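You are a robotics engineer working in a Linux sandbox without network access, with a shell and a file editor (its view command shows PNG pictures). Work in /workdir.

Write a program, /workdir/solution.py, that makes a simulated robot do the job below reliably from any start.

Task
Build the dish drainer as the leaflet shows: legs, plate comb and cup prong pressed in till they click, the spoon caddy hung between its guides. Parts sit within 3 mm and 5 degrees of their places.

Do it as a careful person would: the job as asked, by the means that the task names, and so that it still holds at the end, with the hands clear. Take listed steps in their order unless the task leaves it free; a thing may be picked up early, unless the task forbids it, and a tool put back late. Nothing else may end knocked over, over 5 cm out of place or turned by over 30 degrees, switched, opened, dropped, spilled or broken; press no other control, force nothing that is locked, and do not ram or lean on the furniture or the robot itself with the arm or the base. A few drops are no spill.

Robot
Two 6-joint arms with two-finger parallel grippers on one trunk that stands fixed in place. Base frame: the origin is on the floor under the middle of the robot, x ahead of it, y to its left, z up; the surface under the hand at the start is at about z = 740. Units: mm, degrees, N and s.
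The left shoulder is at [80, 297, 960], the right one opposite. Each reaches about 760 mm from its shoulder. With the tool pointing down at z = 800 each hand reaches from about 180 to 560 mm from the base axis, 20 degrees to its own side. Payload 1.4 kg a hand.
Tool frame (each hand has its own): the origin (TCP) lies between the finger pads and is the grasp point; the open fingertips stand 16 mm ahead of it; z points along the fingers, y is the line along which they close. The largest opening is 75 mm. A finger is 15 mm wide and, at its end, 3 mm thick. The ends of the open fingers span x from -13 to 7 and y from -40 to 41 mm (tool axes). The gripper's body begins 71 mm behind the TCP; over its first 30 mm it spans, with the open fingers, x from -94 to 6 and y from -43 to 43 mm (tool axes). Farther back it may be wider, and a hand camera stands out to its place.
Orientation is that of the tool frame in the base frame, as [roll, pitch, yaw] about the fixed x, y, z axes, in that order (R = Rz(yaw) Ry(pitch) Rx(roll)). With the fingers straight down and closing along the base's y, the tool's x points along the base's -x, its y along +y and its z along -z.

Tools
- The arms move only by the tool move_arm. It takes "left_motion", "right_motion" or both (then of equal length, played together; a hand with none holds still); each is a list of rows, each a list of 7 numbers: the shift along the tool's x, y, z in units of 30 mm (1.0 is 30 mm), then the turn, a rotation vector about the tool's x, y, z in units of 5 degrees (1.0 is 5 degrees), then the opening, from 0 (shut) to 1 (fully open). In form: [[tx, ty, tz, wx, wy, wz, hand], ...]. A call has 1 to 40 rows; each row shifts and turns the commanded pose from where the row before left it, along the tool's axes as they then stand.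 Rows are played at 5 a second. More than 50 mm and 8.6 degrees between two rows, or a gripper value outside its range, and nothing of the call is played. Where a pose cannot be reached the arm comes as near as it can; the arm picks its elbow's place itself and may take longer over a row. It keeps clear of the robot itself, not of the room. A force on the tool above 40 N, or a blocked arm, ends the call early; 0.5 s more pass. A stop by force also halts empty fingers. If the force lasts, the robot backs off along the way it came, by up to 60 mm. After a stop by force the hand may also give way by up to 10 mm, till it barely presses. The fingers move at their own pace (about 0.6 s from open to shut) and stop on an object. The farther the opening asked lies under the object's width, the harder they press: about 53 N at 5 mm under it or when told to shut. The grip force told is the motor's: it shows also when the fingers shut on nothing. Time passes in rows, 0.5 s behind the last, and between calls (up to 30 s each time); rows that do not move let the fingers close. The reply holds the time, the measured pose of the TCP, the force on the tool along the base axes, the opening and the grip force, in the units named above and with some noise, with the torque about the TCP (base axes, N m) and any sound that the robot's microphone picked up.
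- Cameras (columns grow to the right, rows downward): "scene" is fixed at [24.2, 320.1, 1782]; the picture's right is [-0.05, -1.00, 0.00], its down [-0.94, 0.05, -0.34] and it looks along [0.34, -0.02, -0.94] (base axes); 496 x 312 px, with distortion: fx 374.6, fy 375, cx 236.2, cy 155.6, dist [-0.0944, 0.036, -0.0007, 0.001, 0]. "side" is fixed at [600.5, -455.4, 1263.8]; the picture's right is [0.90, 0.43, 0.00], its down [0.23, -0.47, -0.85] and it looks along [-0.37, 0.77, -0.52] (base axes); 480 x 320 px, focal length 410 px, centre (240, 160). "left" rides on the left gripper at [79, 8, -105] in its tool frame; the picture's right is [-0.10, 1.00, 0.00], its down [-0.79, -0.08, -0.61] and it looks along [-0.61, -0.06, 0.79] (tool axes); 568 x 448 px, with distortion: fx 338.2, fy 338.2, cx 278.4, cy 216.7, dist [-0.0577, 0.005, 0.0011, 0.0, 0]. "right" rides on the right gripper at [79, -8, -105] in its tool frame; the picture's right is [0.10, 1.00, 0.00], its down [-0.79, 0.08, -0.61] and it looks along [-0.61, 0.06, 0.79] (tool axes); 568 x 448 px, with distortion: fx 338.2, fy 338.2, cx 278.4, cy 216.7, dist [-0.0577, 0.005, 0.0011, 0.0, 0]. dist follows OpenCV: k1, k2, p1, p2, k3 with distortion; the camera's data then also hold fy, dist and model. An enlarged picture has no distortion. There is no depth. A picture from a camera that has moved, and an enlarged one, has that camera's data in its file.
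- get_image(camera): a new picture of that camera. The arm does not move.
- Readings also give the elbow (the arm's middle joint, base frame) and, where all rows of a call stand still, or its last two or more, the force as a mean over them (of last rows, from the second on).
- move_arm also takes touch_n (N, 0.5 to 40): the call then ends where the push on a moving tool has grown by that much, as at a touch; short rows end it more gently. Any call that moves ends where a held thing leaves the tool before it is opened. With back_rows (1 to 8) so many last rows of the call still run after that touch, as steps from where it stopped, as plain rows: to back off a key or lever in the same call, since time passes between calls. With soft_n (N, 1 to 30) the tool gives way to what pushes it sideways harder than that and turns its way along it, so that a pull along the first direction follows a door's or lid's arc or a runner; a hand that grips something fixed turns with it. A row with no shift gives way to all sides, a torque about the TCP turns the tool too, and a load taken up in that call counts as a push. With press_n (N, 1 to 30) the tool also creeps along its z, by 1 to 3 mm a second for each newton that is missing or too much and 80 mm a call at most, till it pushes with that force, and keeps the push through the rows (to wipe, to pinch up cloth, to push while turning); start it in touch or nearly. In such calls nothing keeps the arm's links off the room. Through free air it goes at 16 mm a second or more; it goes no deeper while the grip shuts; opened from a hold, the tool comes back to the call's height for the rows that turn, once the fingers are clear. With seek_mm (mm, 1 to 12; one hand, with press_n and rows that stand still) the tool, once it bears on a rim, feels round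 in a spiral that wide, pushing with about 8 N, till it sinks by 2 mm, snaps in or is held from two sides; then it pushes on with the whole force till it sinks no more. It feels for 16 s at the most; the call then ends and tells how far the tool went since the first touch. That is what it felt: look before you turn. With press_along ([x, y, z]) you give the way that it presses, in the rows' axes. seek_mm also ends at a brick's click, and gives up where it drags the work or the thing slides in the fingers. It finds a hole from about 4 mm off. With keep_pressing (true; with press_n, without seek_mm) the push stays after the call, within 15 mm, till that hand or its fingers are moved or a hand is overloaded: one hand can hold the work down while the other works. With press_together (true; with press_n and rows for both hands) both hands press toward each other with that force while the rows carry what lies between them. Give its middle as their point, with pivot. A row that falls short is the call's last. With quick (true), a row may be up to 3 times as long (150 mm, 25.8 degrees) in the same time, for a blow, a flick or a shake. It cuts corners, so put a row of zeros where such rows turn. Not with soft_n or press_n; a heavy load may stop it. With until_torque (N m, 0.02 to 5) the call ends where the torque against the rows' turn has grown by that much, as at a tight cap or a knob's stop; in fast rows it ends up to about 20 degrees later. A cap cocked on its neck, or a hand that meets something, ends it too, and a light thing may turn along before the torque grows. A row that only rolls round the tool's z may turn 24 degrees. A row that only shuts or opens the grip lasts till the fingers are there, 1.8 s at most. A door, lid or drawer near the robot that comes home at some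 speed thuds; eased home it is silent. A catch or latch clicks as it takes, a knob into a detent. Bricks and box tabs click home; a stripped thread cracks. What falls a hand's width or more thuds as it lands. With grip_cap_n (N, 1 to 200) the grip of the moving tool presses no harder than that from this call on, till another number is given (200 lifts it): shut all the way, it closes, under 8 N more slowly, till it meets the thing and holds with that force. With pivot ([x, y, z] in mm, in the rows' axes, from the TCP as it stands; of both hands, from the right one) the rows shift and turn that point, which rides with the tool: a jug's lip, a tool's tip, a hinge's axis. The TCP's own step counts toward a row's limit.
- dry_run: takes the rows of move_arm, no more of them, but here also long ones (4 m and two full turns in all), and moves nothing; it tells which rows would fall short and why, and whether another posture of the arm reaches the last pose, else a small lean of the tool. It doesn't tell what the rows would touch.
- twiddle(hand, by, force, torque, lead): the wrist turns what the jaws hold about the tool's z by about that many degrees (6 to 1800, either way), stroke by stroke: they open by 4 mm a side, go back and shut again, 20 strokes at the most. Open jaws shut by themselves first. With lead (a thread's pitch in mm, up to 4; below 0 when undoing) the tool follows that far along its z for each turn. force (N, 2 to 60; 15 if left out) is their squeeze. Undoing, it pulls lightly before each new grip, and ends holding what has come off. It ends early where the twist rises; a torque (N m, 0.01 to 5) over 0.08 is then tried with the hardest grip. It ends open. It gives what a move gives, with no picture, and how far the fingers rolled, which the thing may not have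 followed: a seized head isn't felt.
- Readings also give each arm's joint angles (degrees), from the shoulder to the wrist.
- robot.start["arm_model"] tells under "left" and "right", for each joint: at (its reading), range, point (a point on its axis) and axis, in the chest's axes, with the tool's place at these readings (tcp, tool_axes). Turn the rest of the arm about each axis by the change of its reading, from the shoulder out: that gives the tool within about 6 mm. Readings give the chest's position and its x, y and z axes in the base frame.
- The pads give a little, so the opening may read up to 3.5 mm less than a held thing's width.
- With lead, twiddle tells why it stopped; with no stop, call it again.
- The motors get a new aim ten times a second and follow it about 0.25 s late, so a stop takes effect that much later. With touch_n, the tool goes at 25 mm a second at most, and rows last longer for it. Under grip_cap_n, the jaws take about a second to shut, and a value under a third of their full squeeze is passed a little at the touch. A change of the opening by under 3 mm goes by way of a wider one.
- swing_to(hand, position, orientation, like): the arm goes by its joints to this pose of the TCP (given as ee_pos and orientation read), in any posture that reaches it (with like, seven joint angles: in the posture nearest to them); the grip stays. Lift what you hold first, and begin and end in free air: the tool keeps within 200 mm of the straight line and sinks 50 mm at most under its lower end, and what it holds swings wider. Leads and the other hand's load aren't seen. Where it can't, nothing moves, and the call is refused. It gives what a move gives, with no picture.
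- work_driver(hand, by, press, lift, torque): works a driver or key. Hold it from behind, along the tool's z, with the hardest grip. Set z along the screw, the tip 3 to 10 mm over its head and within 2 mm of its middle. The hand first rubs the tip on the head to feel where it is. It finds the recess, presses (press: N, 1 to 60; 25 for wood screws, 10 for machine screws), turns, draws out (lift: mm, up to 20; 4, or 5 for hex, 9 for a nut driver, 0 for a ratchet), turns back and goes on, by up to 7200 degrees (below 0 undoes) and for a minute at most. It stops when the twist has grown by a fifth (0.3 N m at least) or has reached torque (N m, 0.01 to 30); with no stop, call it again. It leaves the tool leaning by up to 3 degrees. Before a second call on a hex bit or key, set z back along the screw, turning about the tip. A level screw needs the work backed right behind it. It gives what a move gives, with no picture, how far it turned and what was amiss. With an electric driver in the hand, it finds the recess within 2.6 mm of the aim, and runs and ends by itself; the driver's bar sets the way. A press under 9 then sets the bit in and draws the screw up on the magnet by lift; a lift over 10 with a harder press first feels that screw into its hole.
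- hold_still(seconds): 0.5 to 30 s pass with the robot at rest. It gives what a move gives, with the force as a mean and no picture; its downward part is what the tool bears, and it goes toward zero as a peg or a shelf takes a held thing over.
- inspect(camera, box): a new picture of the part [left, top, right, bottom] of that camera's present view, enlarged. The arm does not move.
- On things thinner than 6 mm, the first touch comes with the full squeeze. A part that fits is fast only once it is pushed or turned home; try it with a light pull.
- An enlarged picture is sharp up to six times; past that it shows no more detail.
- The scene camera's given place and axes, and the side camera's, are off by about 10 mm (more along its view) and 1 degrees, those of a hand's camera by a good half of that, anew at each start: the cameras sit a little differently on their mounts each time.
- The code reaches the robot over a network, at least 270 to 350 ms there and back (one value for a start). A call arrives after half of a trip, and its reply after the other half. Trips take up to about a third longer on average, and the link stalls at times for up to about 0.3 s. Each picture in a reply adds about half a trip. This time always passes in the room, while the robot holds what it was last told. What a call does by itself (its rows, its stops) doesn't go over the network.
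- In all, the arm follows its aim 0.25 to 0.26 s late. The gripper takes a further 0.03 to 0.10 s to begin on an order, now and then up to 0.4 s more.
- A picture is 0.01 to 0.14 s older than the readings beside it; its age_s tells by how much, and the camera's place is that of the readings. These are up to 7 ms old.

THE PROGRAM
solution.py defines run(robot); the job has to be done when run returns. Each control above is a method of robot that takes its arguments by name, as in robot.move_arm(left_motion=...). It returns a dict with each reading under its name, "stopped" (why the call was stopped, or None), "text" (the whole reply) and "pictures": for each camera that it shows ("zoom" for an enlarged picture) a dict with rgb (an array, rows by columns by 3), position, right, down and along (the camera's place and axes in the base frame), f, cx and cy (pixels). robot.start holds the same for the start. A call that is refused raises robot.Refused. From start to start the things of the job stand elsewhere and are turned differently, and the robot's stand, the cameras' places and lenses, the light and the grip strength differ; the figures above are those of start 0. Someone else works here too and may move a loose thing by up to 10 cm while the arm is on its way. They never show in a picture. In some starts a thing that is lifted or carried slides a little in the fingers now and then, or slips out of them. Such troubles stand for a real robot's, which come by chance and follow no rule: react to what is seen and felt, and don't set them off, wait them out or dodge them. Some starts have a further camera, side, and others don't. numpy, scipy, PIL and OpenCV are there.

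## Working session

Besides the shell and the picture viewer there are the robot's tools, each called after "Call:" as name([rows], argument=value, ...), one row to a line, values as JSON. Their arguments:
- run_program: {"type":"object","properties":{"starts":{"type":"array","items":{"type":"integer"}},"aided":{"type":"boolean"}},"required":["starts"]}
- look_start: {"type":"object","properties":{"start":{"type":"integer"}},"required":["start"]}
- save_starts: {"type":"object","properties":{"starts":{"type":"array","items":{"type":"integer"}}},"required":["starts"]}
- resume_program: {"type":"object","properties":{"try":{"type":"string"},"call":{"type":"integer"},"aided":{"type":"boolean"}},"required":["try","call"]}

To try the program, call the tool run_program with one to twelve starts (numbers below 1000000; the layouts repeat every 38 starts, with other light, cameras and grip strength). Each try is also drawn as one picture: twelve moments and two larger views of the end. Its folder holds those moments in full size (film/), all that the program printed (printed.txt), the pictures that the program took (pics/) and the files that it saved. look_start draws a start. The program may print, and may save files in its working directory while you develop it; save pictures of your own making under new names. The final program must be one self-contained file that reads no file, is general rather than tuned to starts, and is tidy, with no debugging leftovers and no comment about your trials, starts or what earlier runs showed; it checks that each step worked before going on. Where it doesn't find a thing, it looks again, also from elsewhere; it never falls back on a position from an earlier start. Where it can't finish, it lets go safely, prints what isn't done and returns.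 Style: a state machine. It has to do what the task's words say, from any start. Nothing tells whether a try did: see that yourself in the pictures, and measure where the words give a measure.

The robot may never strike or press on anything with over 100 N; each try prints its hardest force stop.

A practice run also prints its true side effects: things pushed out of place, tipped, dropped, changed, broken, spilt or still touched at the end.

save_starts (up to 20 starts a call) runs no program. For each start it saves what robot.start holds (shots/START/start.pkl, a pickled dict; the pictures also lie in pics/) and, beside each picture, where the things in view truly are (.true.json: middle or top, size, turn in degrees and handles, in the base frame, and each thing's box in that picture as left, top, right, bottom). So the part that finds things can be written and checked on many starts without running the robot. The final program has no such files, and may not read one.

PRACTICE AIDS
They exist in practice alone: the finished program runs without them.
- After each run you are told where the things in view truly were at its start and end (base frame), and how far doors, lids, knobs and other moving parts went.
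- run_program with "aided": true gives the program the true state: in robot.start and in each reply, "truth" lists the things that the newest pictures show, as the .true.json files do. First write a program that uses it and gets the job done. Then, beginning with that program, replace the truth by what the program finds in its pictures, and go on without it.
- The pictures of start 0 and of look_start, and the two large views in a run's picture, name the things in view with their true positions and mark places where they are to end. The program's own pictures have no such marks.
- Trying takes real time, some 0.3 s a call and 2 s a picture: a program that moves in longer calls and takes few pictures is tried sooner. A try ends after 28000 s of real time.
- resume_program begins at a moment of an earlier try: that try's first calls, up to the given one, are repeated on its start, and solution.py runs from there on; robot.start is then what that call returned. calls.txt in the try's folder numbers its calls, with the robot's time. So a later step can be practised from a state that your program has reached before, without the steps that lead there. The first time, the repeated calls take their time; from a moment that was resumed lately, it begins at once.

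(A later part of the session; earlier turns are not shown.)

```bash
cd /workdir && ls && wc -l dev/*.py && cat solution.py
```

```text
dev
pics
runs
shots
solution.py
start0
   39 dev/ba0.py
   58 dev/ba1.py
   47 dev/baf.py
   19 dev/common.py
   26 dev/err.py
   10 dev/err2.py
   95 dev/kin.py
   47 dev/models.py
    9 dev/show1.py
   63 dev/tools.py
  222 dev/vis.py
   42 dev/xp.py
  677 total
import sys;sys.path.insert(0,'/workdir/dev')
from xp import *
def run(robot):
    x=X(robot);h='right';rng=np.random.default_rng(0)
    try:
        for name in ('play','dith2','dith3'):
            E=[]
            for k in range(7):
                T=down(420+rng.uniform(-15,15),-300+rng.uniform(-15,15),890+rng.uniform(-15,15),0,10);q=ik(h,T)
                x.go(h,T,grip=0,rest=2)
                if name=='iter':
                    for i in range(3): x.go(h,fk(h,ik(h,x.cmd[h])+q-ik(h,x.pose(h))),rest=1)
                elif name=='play':
                    d=np.array([.18,.6,.42,.18,.25,.3]);b=np.array([0,.15,-.2,0,0,0])
                    for i in range(3):
                        q0=ik(h,x.pose(h));e=q-q0;c=q+b+d*np.sign(e)*(abs(e)>.06)
                        x.go(h,fk(h,c),rest=1);q1=ik(h,x.pose(h))
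                        if k<3: print('   e',e.round(2).tolist(),'->',(q-q1).round(2).tolist(),'lag',(c-q1).round(2).tolist())
                elif name!='plain':
                    A=np.array([.5,1.5,-1.3,.6,-.7,.8])
                    s={'dith1':[1.5,-1.3,1.1,-.9,.7,-.5,.3,0],'dith2':[1,1,-.8,-.8,.6,.6,-.45,-.45,.3,.3,0],'dith3':[.9,-.8,.7,-.6,.5,-.4,.3,-.2,0]}[name]
                    x.path(h,[fk(h,q+A*a) for a in s])
                E.append(np.r_[x.pose(h)[:3,3]-T[:3,3],ik(h,x.pose(h))-q])
            print(name,'mean',np.round(np.mean(E,0),2).tolist(),'std',np.round(np.std(E,0),2).tolist())
        x.swing(h,down(300,-400,960));h='left'
        def rep(t):
            r=x.r;print(t,'cmd',x.cmd[h][:3,3],'pos',x.pose(h)[:3,3],'dq',np.round(ik(h,x.cmd[h])-ik(h,x.pose(h)),2).tolist(),r[h+'_contact_force'],r.get(h+'_mean force'),r[h+'_moment'],[k for k in r if not k.startswith(('left_','right_','chest','left joints')) and k not in('text','time','stopped','pictures')])
        for X0,lean in ((400,0),(530,30)):
            x.swing(h,down(X0,135,830,-20,lean));x.go(h,down(X0,135,780,-20,lean),grip=0,rest=3);rep('free')
            for z in list(range(770,725,-5)):
                x.go(h,down(X0,135,z,-20,lean),rest=3);rep(z)
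                if x.r['stopped'] or x.r[h+'_contact_force'][2]>25: break
            x.note(robot.hold_still(seconds=3));rep('hold')
            x.go(h,down(X0,135,790,-20,lean),rest=3);rep('up')
            x.go(h,down(X0,135,740,-20,lean),mm=3,touch_n=6);rep('touch')
            x.go(h,down(X0,135,790,-20,lean),rest=3);rep('up')
            x.go(h,down(X0,135,770,-20,lean),rest=3)
            x.go(h,x.cmd[h],rest=15,press_n=15);rep('press')
            x.go(h,x.cmd[h],rest=3);rep('after')
            x.go(h,shift(z=50)@x.cmd[h],rest=3);rep('up')
    finally: x.save()
```

```bash
cd /workdir && cat dev/kin.py dev/vis.py
```

```text
import numpy as np
from scipy.spatial.transform import Rotation

def rot(axis, degrees):
    """4x4 turn about a coordinate axis (0, 1, 2)."""
    c, s = np.cos(np.radians(degrees)), np.sin(np.radians(degrees))
    i, j = (axis + 1) % 3, (axis + 2) % 3
    T = np.eye(4)
    T[i, i], T[i, j], T[j, i], T[j, j] = c, -s, s, c
    return T

def shift(x=0.0, y=0.0, z=0.0):
    T = np.eye(4)
    T[:3, 3] = x, y, z
    return T

def inv(T):
    out = np.eye(4)
    out[:3, :3] = T[:3, :3].T
    out[:3, 3] = -T[:3, :3].T @ T[:3, 3]
    return out

def apply(T, points):
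    return np.asarray(points, float) @ T[:3, :3].T + T[:3, 3]

def to_vec(T):
    return np.r_[T[:3, 3], Rotation.from_matrix(T[:3, :3]).as_rotvec(degrees=True)]

def from_vec(v):
    T = shift(*v[:3])
    T[:3, :3] = Rotation.from_rotvec(v[3:], degrees=True).as_matrix()
    return T

def blend(A, B, s):
    return A @ from_vec(to_vec(inv(A) @ B) * s)

SIDE = {'left': 1, 'right': -1}
TOOL_IN_FLANGE = shift(166.3, 0, -44) @ rot(1, 90)
LOW = np.array([-148, -88, 2, -88, -88, -118.])
HIGH = np.array([148, 118, 175, 88, 88, 118.])

def joints_from_reading(hand, a):
    m = -SIDE[hand]
    return np.array([m * a[0], a[1], a[3], a[4], m * (90 - a[5]), m * a[6]])

def link_frames(hand, q):
    frames = [shift(60, 300 * SIDE[hand], 960) @ rot(2, q[0])]
    for step, axis, angle in (((20, 0, 0), 1, q[1]), ((0, 0, 264), 1, q[2] - 90), ((245, 0, 60), 1, q[3]),
                              ((74, 0, 0), 2, q[4]), ((0, 0, 0), 0, q[5])):
        frames.append(frames[-1] @ shift(*step) @ rot(axis, angle))
    return frames + [frames[-1] @ TOOL_IN_FLANGE]

def fk(hand, q):
    return link_frames(hand, q)[-1]

AXES = (2, 1, 1, 1, 2, 0)
def jacobian(hand, q):
    """rows: base-frame shift (mm) and turn (rad) per rad"""
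    F = link_frames(hand, q)
    J = np.zeros((6, 6))
    for j in range(6):
        a = F[j][:3, AXES[j]]
        J[:3, j] = np.cross(a, F[6][:3, 3] - F[j][:3, 3]); J[3:, j] = a
    return J

def ik(hand, T):
    W = T @ inv(TOOL_IN_FLANGE)
    x, y, z = W[:3, 3] - (60, 300 * SIDE[hand], 960)
    yaw = np.degrees(np.arctan2(y, x))
    R = rot(2, -yaw)[:3, :3] @ W[:3, :3]
    pitch = np.arctan2(-R[2, 0], R[0, 0])
    bend = np.arcsin(np.clip(R[1, 0], -1, 1))
    roll = np.arctan2(-R[1, 2], R[1, 1])
    r, h = np.hypot(x, y) - 20 - 74 * np.cos(pitch), z + 74 * np.sin(pitch)
    a, b = 264., np.hypot(245, 60)
    c = (r * r + h * h - a * a - b * b) / (2 * a * b)
    if abs(c) > 1: return None
    e = np.arccos(c)
    sh = np.arctan2(r, h) - np.arctan2(b * np.sin(e), a + b * c)
    el = e + np.arctan2(60, 245)
    return np.r_[yaw, np.degrees([sh, el, pitch - sh - el + np.pi / 2, bend, roll])]

def reading_pose(r, hand):
    T = shift(*r[hand + '_ee_pos'])
    T[:3, :3] = Rotation.from_euler('xyz', r[hand + '_orientation'], degrees=True).as_matrix()
    return T

def down(x, y, z, yaw=0, lean=0):
    """fingers down, camera looking toward heading yaw; lean>0 tips the fingers forward"""
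    return shift(x, y, z) @ rot(2, yaw) @ rot(1, 180 - lean)

def adj(T):
    """Turns a small move (mm, degrees) given in T's own frame into the same move in its parent frame."""
    R = T[:3, :3]
    return np.block([[R, np.radians(np.cross(T[:3, 3], R.T).T)], [np.zeros((3, 3)), R]])
import cv2
import numpy as np
from scipy.spatial import ConvexHull
from kin import *


class Solid:
    """A convex piece, given by its corner points, with an optional convex hole."""

    def __init__(self, points, hole=None):
        hull = ConvexHull(points)
        self.hole = hole
        self.corners = hull.points[hull.vertices]
        self.planes = np.unique(hull.equations.round(4), axis=0)
        self.edges = []
        for i, (triangle, others) in enumerate(zip(hull.simplices, hull.neighbors)):
            for k, j in enumerate(others):
                n1, n2 = hull.equations[[i, j], :3]
                if i < j and n1 @ n2 < 0.9999:
                    self.edges.append((*hull.points[np.delete(triangle, k)], n1, n2))

    def outside_by(self, points):
        out = (points @ self.planes[:, :3].T + self.planes[:, 3]).max(-1)
        return out if self.hole is None else np.maximum(out, -self.hole.outside_by(points))

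    def crossing(self, points, eye, shrink):
        """Where the sight lines from the points to the eye enter and leave, as shares of their length."""
        planes = (self.planes + (0, 0, 0, shrink)).astype(np.float32)
        b = planes[:, :3] @ eye + planes[:, 3]
        a = planes[:, :3] @ points.T + planes[:, 3:]
        near = b > 0
        ahead, behind = np.maximum(a[~near], 0), np.minimum(a[near], 0)
        return ((ahead / (ahead - b[~near, None] + 1e-6)).max(0, initial=0),
                (behind / (behind - b[near, None])).min(0, initial=1))

    def hides(self, points, eye, shrink):
        enter, leave = self.crossing(points, eye, shrink)
        hit = enter < leave
        if self.hole is not None and hit.any():
            hole_enter, hole_leave = self.hole.crossing(points[hit], eye, -shrink)
            hit[hit] = (enter[hit] < hole_enter) | (leave[hit] > hole_leave)
        return hit


def box(x0, x1, y0, y1, z0, z1, hole=None):
    return Solid([(x, y, z) for x in (x0, x1) for y in (y0, y1) for z in (z0, z1)], hole)


def lathe(profile, x=0.0, y=0.0, hole=None, sides=20):
    angles = np.arange(sides) * 2 * np.pi / sides
    return Solid([(x + r * np.cos(a), y + r * np.sin(a), z) for r, z in profile for a in angles], hole)


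def rounded(half_x, half_y, radius, z0, z1, hole=None):
    return Solid([(sx * (half_x - radius + radius * np.cos(a)), sy * (half_y - radius + radius * np.sin(a)), z)
                  for sx in (-1, 1) for sy in (-1, 1) for a in np.linspace(0, np.pi / 2, 5) for z in (z0, z1)], hole)


class Shape:
    """A rigid thing: a union of solids, with points along the edges that a camera can see."""

    def __init__(self, solids, step):
        self.solids = solids
        rows = []
        for solid in solids:
            for sign, part in ((1, solid), (-1, solid.hole)):
                for a, b, n1, n2 in (part.edges if part else ()):
                    length = np.linalg.norm(b - a)
                    count = max(1, round(length / step))
                    rows += [np.r_[a + (b - a) * (k + 0.5) / count, (b - a) / length, sign * n1, sign * n2, length / count]
                             for k in range(count)]
        rows = np.array(rows)
        points, along, n1, n2 = rows[:, 0:3], rows[:, 3:6], rows[:, 6:9], rows[:, 9:12]
        angles = (np.arange(24) + 0.5)[:, None, None] * np.pi / 12
        ring = points + 0.3 * (np.cos(angles) * n1 + np.sin(angles) * np.cross(along, n1))
        filled = (self.outside_by(ring) < 0).sum(0)
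        sharp = (n1 * n2).sum(1) < 0.8
        keep = (filled > 0) & (filled < 24) & ~(sharp & (filled == 12))
        self.points, self.along, self.n1, self.n2 = points[keep], along[keep], n1[keep], n2[keep]
        self.sharp, self.length, self.hollow = sharp[keep], rows[keep, 12], (filled > 14)[keep]
        self.corners = np.vstack([s.corners for s in solids])

    def outside_by(self, points):
        return np.min([s.outside_by(points) for s in self.solids], axis=0)

    def hides(self, points, eye, shrink=0.15):
        points, eye = points.astype(np.float32), eye.astype(np.float32)
        free = np.arange(len(points))
        for solid in self.solids:
            free = free[~solid.hides(points[free], eye, shrink)]
        hidden = np.ones(len(points), bool)
        hidden[free] = False
        return hidden

    def seen_edges(self, eye):
        to_eye = eye - self.points
        outline = ((to_eye * self.n1).sum(1) > 0) != ((to_eye * self.n2).sum(1) > 0)
        index = np.flatnonzero(self.sharp | outline)
        return index[~self.hides(self.points[index], eye)]


class View:
    """One picture with its lens data."""

    def __init__(self, picture):
        self.rgb = np.ascontiguousarray(picture['rgb'])
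        self.size = np.array(self.rgb.shape[1::-1])
        self.f = np.array([picture['f'], picture.get('fy', picture['f'])])
        self.centre = np.array([picture['cx'], picture['cy']]) - 0.5
        self.dist = np.array(picture.get('dist', np.zeros(5)), float)
        self.told = np.eye(4)
        self.told[:3] = np.transpose([picture[k] for k in ('right', 'down', 'along', 'position')])
        self.told = from_vec(to_vec(self.told))
        self.smooth = cv2.GaussianBlur(self.rgb.astype(np.float32), (0, 0), 0.8)
        self.grain = float(np.median(np.linalg.norm(self.smooth[::3, 2:] - self.smooth[::3, :-2], axis=2))) / 2 + 0.2

    def project(self, points):
        xy = points[..., :2] / np.maximum(points[..., 2:], 1.0)
        r2 = np.minimum((xy * xy).sum(-1, keepdims=True), 1.6)
        k1, k2, p1, p2, k3 = self.dist
        xy = xy * (1 + r2 * (k1 + r2 * (k2 + r2 * k3)) + 2 * (xy @ (p2, p1))[..., None]) + r2 * (p2, p1)
        return xy * self.f + self.centre

    def inside(self, pixels, margin=3):
        return ((pixels > margin) & (pixels < self.size - 1 - margin)).all(-1)

    def sample(self, image, pixels):
        flat = pixels.reshape(len(pixels), -1, 2).astype(np.float32)
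        out = cv2.remap(image, flat, None, cv2.INTER_LINEAR, borderMode=cv2.BORDER_REPLICATE)
        return out.reshape(pixels.shape[:-1] + image.shape[2:])

    def edges_across(self, pixels, normals, reach):
        """Offsets and strengths (0 to 1) of the picture's edges along each normal."""
        steps = np.arange(-reach - 2, reach + 3)
        tangents = normals[:, ::-1] * (1, -1)
        grid = (pixels[:, None, None] + steps[:, None, None] * normals[:, None, None]
                + np.array([-1.5, 0, 1.5])[:, None] * tangents[:, None, None])
        colour = self.sample(self.smooth, grid)
        mean = (colour[:, :, 0] + colour[:, :, 1] + colour[:, :, 2]) / 3
        across = np.linalg.norm(mean[:, 2:] - mean[:, :-2], axis=2) / 2
        lengthwise = np.linalg.norm(colour[:, 2:-2, 2] - colour[:, 2:-2, 0], axis=2) / 3
        left, mid, right = across[:, :-2], across[:, 1:-1], across[:, 2:]
        peak = (mid > left) & (mid >= right) & (lengthwise < 0.45 * mid + 0.5 * self.grain)
        offsets = steps[2:-2] + np.where(peak, (right - left) / (2 * (2 * mid - left - right) + 1e-6), 0)
        over = np.maximum(mid - 1.5 * self.grain, 0)
        return offsets, peak * over / (over + 2 * self.grain + 1)


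class Match:
    """The edges of one shape, laid over one picture at a guessed pose (camera from thing)."""

    def __init__(self, view, shape, pose, reach, blockers=()):
        index = shape.seen_edges(inv(pose)[:3, 3])
        points = apply(pose, shape.points[index])
        index = index[view.inside(view.project(points)) & (points[:, 2] > 30)]
        for other, other_pose, margin in blockers:
            back = inv(other_pose)
            index = index[~other.hides(apply(back @ pose, shape.points[index]), back[:3, 3], -margin)]
        self.view, self.points, self.index = view, shape.points[index], index
        self.pixels = view.project(apply(pose, self.points))
        tangents = view.project(apply(pose, self.points + 0.1 * shape.along[index])) - self.pixels
        scale = np.linalg.norm(tangents, axis=1) + 1e-9
        self.normals = tangents[:, ::-1] * (1, -1) / scale[:, None]
        self.weight = np.minimum(scale * 10 * shape.length[index] / 4, 1) * np.where(shape.hollow[index], 0.2, 1)
        if len(index):
            self.offsets, self.strength = view.edges_across(self.pixels, self.normals, reach)
        else:
            self.offsets = self.strength = np.zeros((0, 1))

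    def moved(self, pose):
        return ((self.view.project(apply(pose, self.points)) - self.pixels) * self.normals).sum(1)

    def residuals(self, pose, blur):
        gaps = self.offsets - self.moved(pose)[:, None]
        liking = self.strength * np.exp(-0.5 * np.minimum((gaps / blur) ** 2, 50))
        pick = np.arange(len(gaps)), liking.argmax(1)
        return gaps[pick], liking[pick]

    def normal_equations(self, pose, blur):
        """For a small shift (mm) and turn (degrees) of the thing in its own frame."""
        gaps, liking = self.residuals(pose, blur)
        p = apply(pose, self.points)
        g = self.normals * self.view.f / p[:, 2:]
        g = np.c_[g, -(g * p[:, :2]).sum(1) / p[:, 2]] @ pose[:3, :3]
        J = np.c_[g, np.radians(np.cross(self.points, g))]
        weighted = J.T * (liking * self.weight / blur ** 2)
        return weighted @ J, weighted @ gaps

    def score(self, pose, blur=1.0):
        return float(self.residuals(pose, blur)[1] @ self.weight / (self.weight.sum() + 1))


def edge_maps(view, shrink):
    """For eight directions, how near an edge of that direction is, in a reduced picture."""
    small = cv2.resize(view.smooth, None, fx=1 / shrink, fy=1 / shrink, interpolation=cv2.INTER_AREA)
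    gx, gy = (cv2.Sobel(small, cv2.CV_32F, *d) / 8 for d in ((1, 0), (0, 1)))
    xx, yy, xy = (gx * gx).sum(2), (gy * gy).sum(2), (gx * gy).sum(2)
    size, angle = np.sqrt(xx + yy), 0.5 * np.arctan2(2 * xy, xx - yy)
    size = np.maximum(size - 1.5 * view.grain, 0)
    size = size / (0.6 * cv2.dilate(size, np.ones((5, 5))) + 0.4 * size + 2 * view.grain + 1)
    maps = [size * np.cos(angle - k * np.pi / 8) ** 16 for k in range(8)]
    maps = [cv2.GaussianBlur(m, (0, 0), 0.8) for m in maps]
    return np.array([m - 0.5 * cv2.blur(m, (15, 15)) for m in maps])


def slide(view, maps, shrink, shape, pose, radius):
    """Slides the shape's edges over the picture; gives the best score and shift in pixels."""
    index = shape.seen_edges(inv(pose)[:3, 3])
    index = index[~shape.hollow[index]]
    total = np.cumsum(shape.length[index])
    index = index[np.searchsorted(total, np.linspace(0, total[-1], 250))]
    pixels = view.project(apply(pose, shape.points[index]))
    dx, dy = (view.project(apply(pose, shape.points[index] + shape.along[index])) - pixels).T
    bins = np.rint(np.arctan2(dx, -dy) * 8 / np.pi).astype(int) % 8
    r = int(radius / shrink) + 1
    padded = np.pad(maps, ((0, 0), (2 * r, 2 * r), (2 * r, 2 * r)))
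    sums = np.zeros((2 * r + 1, 2 * r + 1), np.float32)
    for k, (u, v) in zip(bins, np.rint((pixels + 0.5) / shrink - 0.5).astype(int) + r):
        if 0 <= u < maps.shape[2] + 2 * r and 0 <= v < maps.shape[1] + 2 * r:
            sums += padded[k, v:v + 2 * r + 1, u:u + 2 * r + 1]
    _, best, _, place = cv2.minMaxLoc(sums)
    return best / len(index), (np.array(place) - r) * shrink
```

```bash
cd /workdir && cat dev/models.py dev/par.json dev/xp.py dev/tools.py dev/common.py dev/err.py
```

```text
from vis import *
import json,os
CORNERS=[(1,1),(-1,1),(-1,-1),(1,-1)]
PAR={}
PAR['pan']=dict(r=16,ri=13,h=17,w=3,floor=4,sx=115,sy=70,sr=12,hr=6.2,cr=7.5,cd=1.5,sh=22)
def pan(r,ri,h,w,floor,sx,sy,sr,hr,cr,cd,sh,hx=142.5,hy=97.5):
    s=[rounded(hx,hy,r,0,h,rounded(hx-w,hy-w,ri,floor,h))]
    for a,b in CORNERS:
        s.append(lathe([(sr,floor),(sr,sh-cd)],a*sx,b*sy,lathe([(hr,floor),(hr,sh-cd)],a*sx,b*sy)))
        s.append(lathe([(sr,sh-cd),(sr,sh)],a*sx,b*sy,lathe([(hr,sh-cd),(cr,sh)],a*sx,b*sy)))
    return Shape(s,5)
PAR['basket']=dict(H=58,w=4,top=46,bot=10,post=6,px=128,py=82,pitch=19,slat=5.3,sz=4.5,strip=26,stz=5,br=17,bh=12.5,hr=5.4,sx=115,sy=70,p1=-83,p2=-17,p3=75,pr=4.2,ph=11.5,pt=14.3,ptr=2.7,g1=36,g2=84,gw=3,gy=3,gh=64,g0=58)
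def basket(H,w,top,bot,post,px,py,pitch,slat,sz,strip,stz,br,bh,hr,sx,sy,p1,p2,p3,pr,ph,pt,ptr,g1,g2,gw,gy,gh,g0):
    s=[box(-135,135,-90,90,a,b,box(w-135,135-w,w-90,90-w,a,b)) for a,b in ((top,H),(0,bot))]
    s.append(box(w-135,135-w,-strip,strip,0,stz))
    for k in (-1,1):
        s+=[box(x-post,x+post,k*90,k*(90-w),bot,top) for x in np.linspace(-px,px,14)]
        s+=[box(k*135,k*(135-w),y-post,y+post,bot,top) for y in np.linspace(-py,py,9)]
    s+=[box(i*pitch-slat,i*pitch+slat,w-90,90-w,0,sz) for i in range(-5,6)]
    s+=[lathe([(br,0),(br,bh)],a*sx,b*sy,lathe([(hr,0),(hr,bh)],a*sx,b*sy)) for a,b in CORNERS]
    s+=[lathe([(pr,stz),(pr,ph),(ptr,pt)],x,0,sides=12) for x in (p1,p2,p3)]
    s+=[box(x-gw,x+gw,-88-gy,-88+gy,g0,gh) for x in (g1,g2)]
    return Shape(s,8)
PAR['tray']=dict(r=18,ri=15,h=10,w=3,floor=4,hx=-50,hy=-50,d=30,hr=10.5,hh=20)
def tray(r,ri,h,w,floor,hx,hy,d,hr,hh):
    return Shape([rounded(135,135,r,0,h,rounded(135-w,135-w,ri,floor,h))]+[lathe([(hr,floor),(hr,hh)],hx+a*d,hy+b*d) for a,b in CORNERS],6)
PAR['leg']=dict(r=9.5,z0=14,z1=64,pr=5,ph=74,tr=3,L=77)
def leg(r,z0,z1,pr,ph,tr,L):
    return Shape([lathe([(r,z0),(r,z1)]),lathe([(pr,z1),(pr,ph),(tr,L)]),lathe([(5,0),(6.2,2),(6.2,z0)])],3)
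PAR['comb']=dict(hx=60,hy=22,b=5,pitch=22,t=2,fy=20,r=12,H=55,hp=33,hr=4.5)
def comb(hx,hy,b,pitch,t,fy,r,H,hp,hr):
    s=[box(0,k*hx,-hy,hy,0,b,lathe([(hr,0),(hr,b)],k*hp)) for k in (-1,1)]
    o=[(fy,b)]+[(fy-r+r*np.cos(a),H-r+r*np.sin(a)) for a in np.linspace(0,np.pi/2,6)]
    s+=[Solid([(i*pitch+a*t,c*y,z) for y,z in o for a,c in CORNERS]) for i in range(-2,3)]
    return Shape(s,4)
PAR['prong']=dict(br=16,b=10,r0=9.4,z1=45,r1=9,z2=80,r2=6.5,r3=4.5,L=87)
def prong(br,b,r0,z1,r1,z2,r2,r3,L):
    return Shape([lathe([(br,0),(br,b)]),lathe([(r0,b),(r1,z1),(r2,z2),(r3,L)])],3)
PAR['caddy']=dict(hx=28,hy=25,r=7,ri=4,w=3,H=75,fl=3,kx=20,ky=33,kt=2.5,kz=54,k0=23,KH=72.5)
def caddy(hx,hy,r,ri,w,H,fl,kx,ky,kt,kz,k0,KH):
    return Shape([rounded(hx,hy,r,0,H,rounded(hx-w,hy-w,ri,fl,H)),box(-kx,kx,k0,ky,H,KH),box(-kx,kx,ky-kt,ky,kz,KH)],4)
if os.path.exists('/workdir/dev/par.json'):
    for k,v in json.load(open('/workdir/dev/par.json')).items(): PAR[k].update({a:b for a,b in v.items() if a in PAR[k]})
def build(n,**k): return globals()[n](**{**PAR[n],**k})
def rough_hand(w):
    s=[Solid([(x,k*(w/2+y),z) for x,y,z in [(7,0,16),(7,3,16),(-5,0,16),(-5,3,16),(7,0,-70),(7,30,-70),(-85,0,-60),(-85,30,-60),(7,28,-50)]]) for k in (-1,1)]
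    return s+[box(-94,6,-w/2-35,w/2+35,-100,-60)]
{"pan": {"r": 15.16, "ri": 13.57, "h": 17.76, "w": 2.59, "floor": 4, "sx": 115.19, "sy": 70.13, "sr": 12.12, "hr": 6.2, "cr": 6.35, "cd": 1.5, "sh": 22}, "basket": {"H": 58, "w": 3.46, "top": 45.65, "bot": 10.38, "post": 5.66, "px": 128.66, "py": 80.07, "pitch": 19.03, "slat": 5.36, "sz": 4.46, "strip": 25.94, "stz": 4.75, "br": 16.99, "bh": 12.15, "hr": 5.6, "sx": 115.22, "sy": 70.15, "p1": -83.1, "p2": -16.95, "p3": 75.21, "pr": 3.96, "ph": 11.5, "pt": 14.14, "ptr": 2.9, "g1": 35.78, "g2": 84.31, "gw": 2.68, "gy": 1.69, "gh": 64, "g0": 58}, "tray": {"r": 16.97, "ri": 15.37, "h": 10.67, "w": 2.52, "floor": 4, "hx": -49.82, "hy": -49.5, "d": 30.05, "hr": 10.13, "hh": 20.28}, "leg": {"r": 9.62, "z0": 14, "z1": 64.15, "pr": 5.03, "ph": 74.28, "tr": 3.09, "L": 77}, "comb": {"hx": 59.9, "hy": 21.89, "b": 4.53, "pitch": 22.0, "t": 1.86, "fy": 19.83, "r": 12.2, "H": 55, "hp": 33.07, "hr": 4.49}, "prong": {"br": 16.06, "b": 10.92, "r0": 9.5, "z1": 45, "r1": 9.32, "z2": 82.12, "r2": 6.95, "r3": 4.04, "L": 87}, "caddy": {"hx": 27.63, "hy": 24.72, "r": 6.35, "ri": 4.72, "w": 2.51, "H": 75, "fl": 3, "kx": 19.81, "ky": 33.08, "kt": 3.1, "kz": 54.41, "k0": 23, "KH": 72.5}}"""exploration helper"""
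import pickle,numpy as np
from kin import *
np.set_printoptions(precision=1,suppress=True,linewidth=170)
class X:
    def __init__(s,robot):
        s.robot=robot;s.r=robot.start;s.log=[];s.shots=[]
        s.cmd={h:reading_pose(s.r,h) for h in SIDE};s.grip={h:1.0 if s.r[h+'_grasp_force']<5 else 0. for h in SIDE}
        s.truth=robot.start.get('truth')
    def note(s,r,**k):
        s.r=r;s.log.append(dict(r=r,cmd={h:s.cmd[h].copy() for h in SIDE},**k));return r
    def pose(s,h): return reading_pose(s.r,h)
    def q(s,h): return joints_from_reading(h,s.r[h+'_joint angles'])
    def swing(s,h,T):
        r=s.robot.swing_to(hand=h,position=T[:3,3].tolist(),orientation=Rotation.from_matrix(T[:3,:3]).as_euler('xyz',degrees=True).tolist())
        s.cmd[h]=T.copy();return s.note(r,kind='swing',hand=h)
    def path(s,h,poses,grip=None,**k):
        if grip is not None: s.grip[h]=grip
        for i in range(0,len(poses),40):
            rows=[]
            for P in poses[i:i+40]:
                v=to_vec(inv(s.cmd[h])@P);s.cmd[h]=P.copy()
                rows.append([*(v[:3]/30),*(v[3:]/5),s.grip[h]])
            r=s.note(s.robot.move_arm(**{h+'_motion':np.array(rows).tolist()},**k),kind='move',hand=h,opts=k)
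            if r['stopped']: print('STOP',r['stopped']);s.cmd[h]=s.pose(h);break
        return r
    def go(s,h,T,grip=None,mm=35,deg=7,rest=1,**k):
        v=to_vec(inv(s.cmd[h])@T);n=int(max(1,np.ceil(max(np.linalg.norm(v[:3])/mm,np.linalg.norm(v[3:])/deg))))
        return s.path(h,[blend(s.cmd[h],T,(i+1)/n) for i in range(n)]+[T]*rest,grip,**k)
    def snap(s,cam,box=None,tag=''):
        r=s.robot.get_image(camera=cam) if box is None else s.robot.inspect(camera=cam,box=[int(b) for b in box])
        p=list(r['pictures'].values())[0]
        s.shots.append(dict(cam=cam,box=box,pic=p,r={k:v for k,v in s.r.items() if k!='pictures'},cmd={h:s.cmd[h].copy() for h in SIDE},tag=tag,truth=r.get('truth'),ilog=len(s.log)))
        return p
    def zoom_at(s,cam,P,radius,tag=''):
        p=s.robot.start['pictures'][cam];H,W=p['rgb'].shape[:2]
        c=np.array([p['right'],p['down'],p['along']])@(np.array(P)-p['position']);x=c[:2]/c[2];r2=x@x
        d=p.get('dist',np.zeros(5));u=x*(1+d[0]*r2+d[1]*r2*r2)*p['f']+[p['cx'],p['cy']]
        R=radius*p['f']/c[2];b=[max(0,u[0]-R),max(0,u[1]-R),min(W,u[0]+R),min(H,u[1]+R)]
        if b[2]-b[0]<20 or b[3]-b[1]<20: return None
        return s.snap(cam,b,tag)
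    def save(s): pickle.dump(dict(log=s.log,shots=s.shots,truth=s.truth,start=s.robot.start),open('data.pkl','wb'))
from common import *
from models import *
np.set_printoptions(precision=2,suppress=True,linewidth=170)
def fit1(view,shape,T,sched=((20,8),(10,4),(6,2),(4,1)),sig=(30,30,30,5,5,5),blockers=()):
    T0=T.copy();L=np.diag(1/np.array(sig,float)**2)
    for reach,blur in sched:
        m=Match(view,shape,T,reach,blockers)
        for it in range(6):
            H,b=m.normal_equations(T,blur)
            T=T@from_vec(np.linalg.solve(H+L,b+L@to_vec(inv(T)@T0)))
    m.H=H
    return T,m.score(T),m
def overlay(view,items,scale=2,crop=None):
    im=cv2.resize(view.rgb,None,fx=scale,fy=scale,interpolation=cv2.INTER_CUBIC)
    for shape,T in items:
        m=Match(view,shape,T,3);g,l=m.residuals(T,1.)
        for p,li in zip(m.pixels,l):
            q=((p+.5)*scale-.5).round().astype(int);im[q[1]:q[1]+2,q[0]:q[0]+2]=(0,0,255) if li>.3 else (255,0,0)
    if crop is not None:
        c=((m.pixels.min(0)+m.pixels.max(0))/2*scale).astype(int);x0=max(0,c[0]-crop//2);y0=max(0,c[1]-crop//2);im=im[y0:y0+crop,x0:x0+crop]
    return im
def tpose(t):
    return shift(t['centre'][0],t['centre'][1],t['foot_top_z'][0])@rot(2,t['yaw'])
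def things(tr):
    T={}
    for t in tr: T.setdefault(t['name'].split()[-1],[]).append(t)
    return T
def rectify(view,T,x0,x1,y0,y1,res=5,grid=10):
    """T: camera from plane frame"""
    X,Y=np.meshgrid(np.arange(x0,x1,1/res),np.arange(y1,y0,-1/res))
    im=cv2.remap(view.rgb,view.project(apply(T,np.dstack([X,Y,0*X]))).astype(np.float32),None,cv2.INTER_CUBIC)
    im=np.clip(im*(230/np.percentile(im,99.5)),0,255).astype(np.uint8)
    for x in range(int(np.ceil(x0/grid))*grid,int(x1),grid):
        im[::3,int((x-x0)*res)]=(0,0,255)
        if x%(2*grid)==0: cv2.putText(im,str(x),(int((x-x0)*res)+1,12),0,.4,(255,0,0))
    for y in range(int(np.floor(y0/grid))*grid+grid,int(y1),grid):
        im[int((y1-y)*res),::3]=(0,0,255)
        if y%(2*grid)==0: cv2.putText(im,str(y),(1,int((y1-y)*res)-2),0,.4,(255,0,0))
    return im
def coarse(view,shape,T,R=60,step=2):
    """2D shift search"""
    m=Match(view,shape,T,int(R*1.42)+1)
    from scipy.ndimage import gaussian_filter1d,maximum_filter1d
    S=gaussian_filter1d(maximum_filter1d(m.strength,5,axis=1),1.5,axis=1)*m.weight[:,None]
    d=np.mgrid[-R:R+1:step,-R:R+1:step].reshape(2,-1).T
    k=np.rint(m.normals@d.T).astype(int)+int(R*1.42)+1
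    sc=np.take_along_axis(S,k,1).sum(0);b=d[sc.argmax()]
    return shift(*(b/view.f*T[2,3]),0)@T
def fitcam(items,C,sched=((14,6),(8,3),(5,1.5),(4,1)),sig=(30,30,30,5,5,5)):
    """items: (view,shape,world pose,blockers)"""
    C0=C.copy();L=np.diag(1/np.array(sig,float)**2)
    for reach,blur in sched:
        ms=[(Match(v,s,inv(C)@P,reach,bl),P,-adj(inv(P)@C)) for v,s,P,bl in items]
        for it in range(6):
            H=L.copy();b=L@to_vec(inv(C)@C0)
            for m,P,A in ms:
                h,g=m.normal_equations(inv(C)@P,blur);H+=A.T@h@A;b+=A.T@g
            C=C@from_vec(np.linalg.solve(H,b))
    return C,np.array([m.score(inv(C)@P) for m,P,A in ms]),np.array([m.weight.sum() for m,P,A in ms])
def coarse(view,shape,T,R=60,step=2):
    if not hasattr(view,'maps'): view.maps=edge_maps(view,2)
    sc,b=slide(view,view.maps,2,shape,T,R)
    return shift(*(b/view.f*T[2,3]),0)@T
import json,pickle,glob,os,numpy as np,cv2
def truth(s):
    out={}
    for f in sorted(glob.glob(f'/workdir/shots/{s}/pics/*.true.json')):
        for t in json.load(open(f))['things']:
            out[(t['name'],tuple(t['centre']))]=t
    return list(out.values())
def start(s): return pickle.load(open(f'/workdir/shots/{s}/start.pkl','rb'))
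def montage(ims,cols,path,scale=1):
    h=max(i.shape[0] for i in ims);w=max(i.shape[1] for i in ims)
    rows=(len(ims)+cols-1)//cols
    M=np.zeros((rows*h,cols*w,3),np.uint8)
    for k,i in enumerate(ims):
        M[k//cols*h:k//cols*h+i.shape[0],k%cols*w:k%cols*w+i.shape[1]]=i
    if scale!=1: M=cv2.resize(M,None,fx=scale,fy=scale,interpolation=cv2.INTER_AREA if scale<1 else cv2.INTER_CUBIC)
    cv2.imwrite(path,M[...,::-1])
def load(run): return pickle.load(open(glob.glob(f'/workdir/runs/{run}/data.pkl')[0],'rb'))
def label(im,t):
    im=np.ascontiguousarray(im).copy();cv2.putText(im,str(t),(4,18),0,.6,(255,255,0),2);return im
from tools import *
from scipy.optimize import least_squares
def data(run,h):
    R=pickle.load(open(f'ba_{run}.pkl','rb'));S=load(run)['shots'];out=[]
    for v in R['views']:
        if v['cam']!=h: continue
        s=S[v['i']];T=reading_pose(s['r'],h);out.append((ik(h,T),inv(T)@View(s['pic']).told,v['C'],ik(h,s['cmd'][h])))
    return out
def grav(h,q):
    F=link_frames(h,q)
    ms=[(1,1.4,(0,0,132)),(2,1.0,(125,0,55)),(3,.45,(65,0,55)),(4,.4,(0,0,0)),(5,.7,(75,0,0))]
    t=np.zeros(6)
    for l,m,c in ms:
        p=apply(F[l],c)
        for j in range(l+1): t[j]+=F[j][:3,AXES[j]]@np.cross(p-F[j][:3,3],[0,0,-9.81*m])/1000
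    return t
if __name__=='__main__':
  for run,h in (('006_start11','left'),('006_start16','left'),('006_start11','right'),('006_start16','right')):
    D=data(run,h);X0=from_vec(np.mean([to_vec(d[1]) for d in D],0));G=np.array([grav(h,d[0]) for d in D])
    def dq(x): return np.array([ik(h,C@inv(X0@from_vec(x[:6])))-q for q,_,C,_ in D])
    def res(x):
        e=dq(x)-x[6:12]-G*x[12:18];return np.r_[(e/[.1,.1,.1,.3,2,.3]).ravel(),x[:6]/[5,5,5,.5,.5,.5]]
    x=least_squares(res,np.zeros(18),loss='soft_l1').x
    print(run,h,to_vec(X0),'\n',x[:6],x[6:12],x[12:],(dq(x)-x[6:12]-G*x[12:18]).std(0))
    if run=='006_start11' and h=='left':
        for i in np.argsort(G[:,4]): print(D[i][0].round().astype(int),dq(x)[i],G[i,1:],(D[i][3]-D[i][0]).round(1))
```

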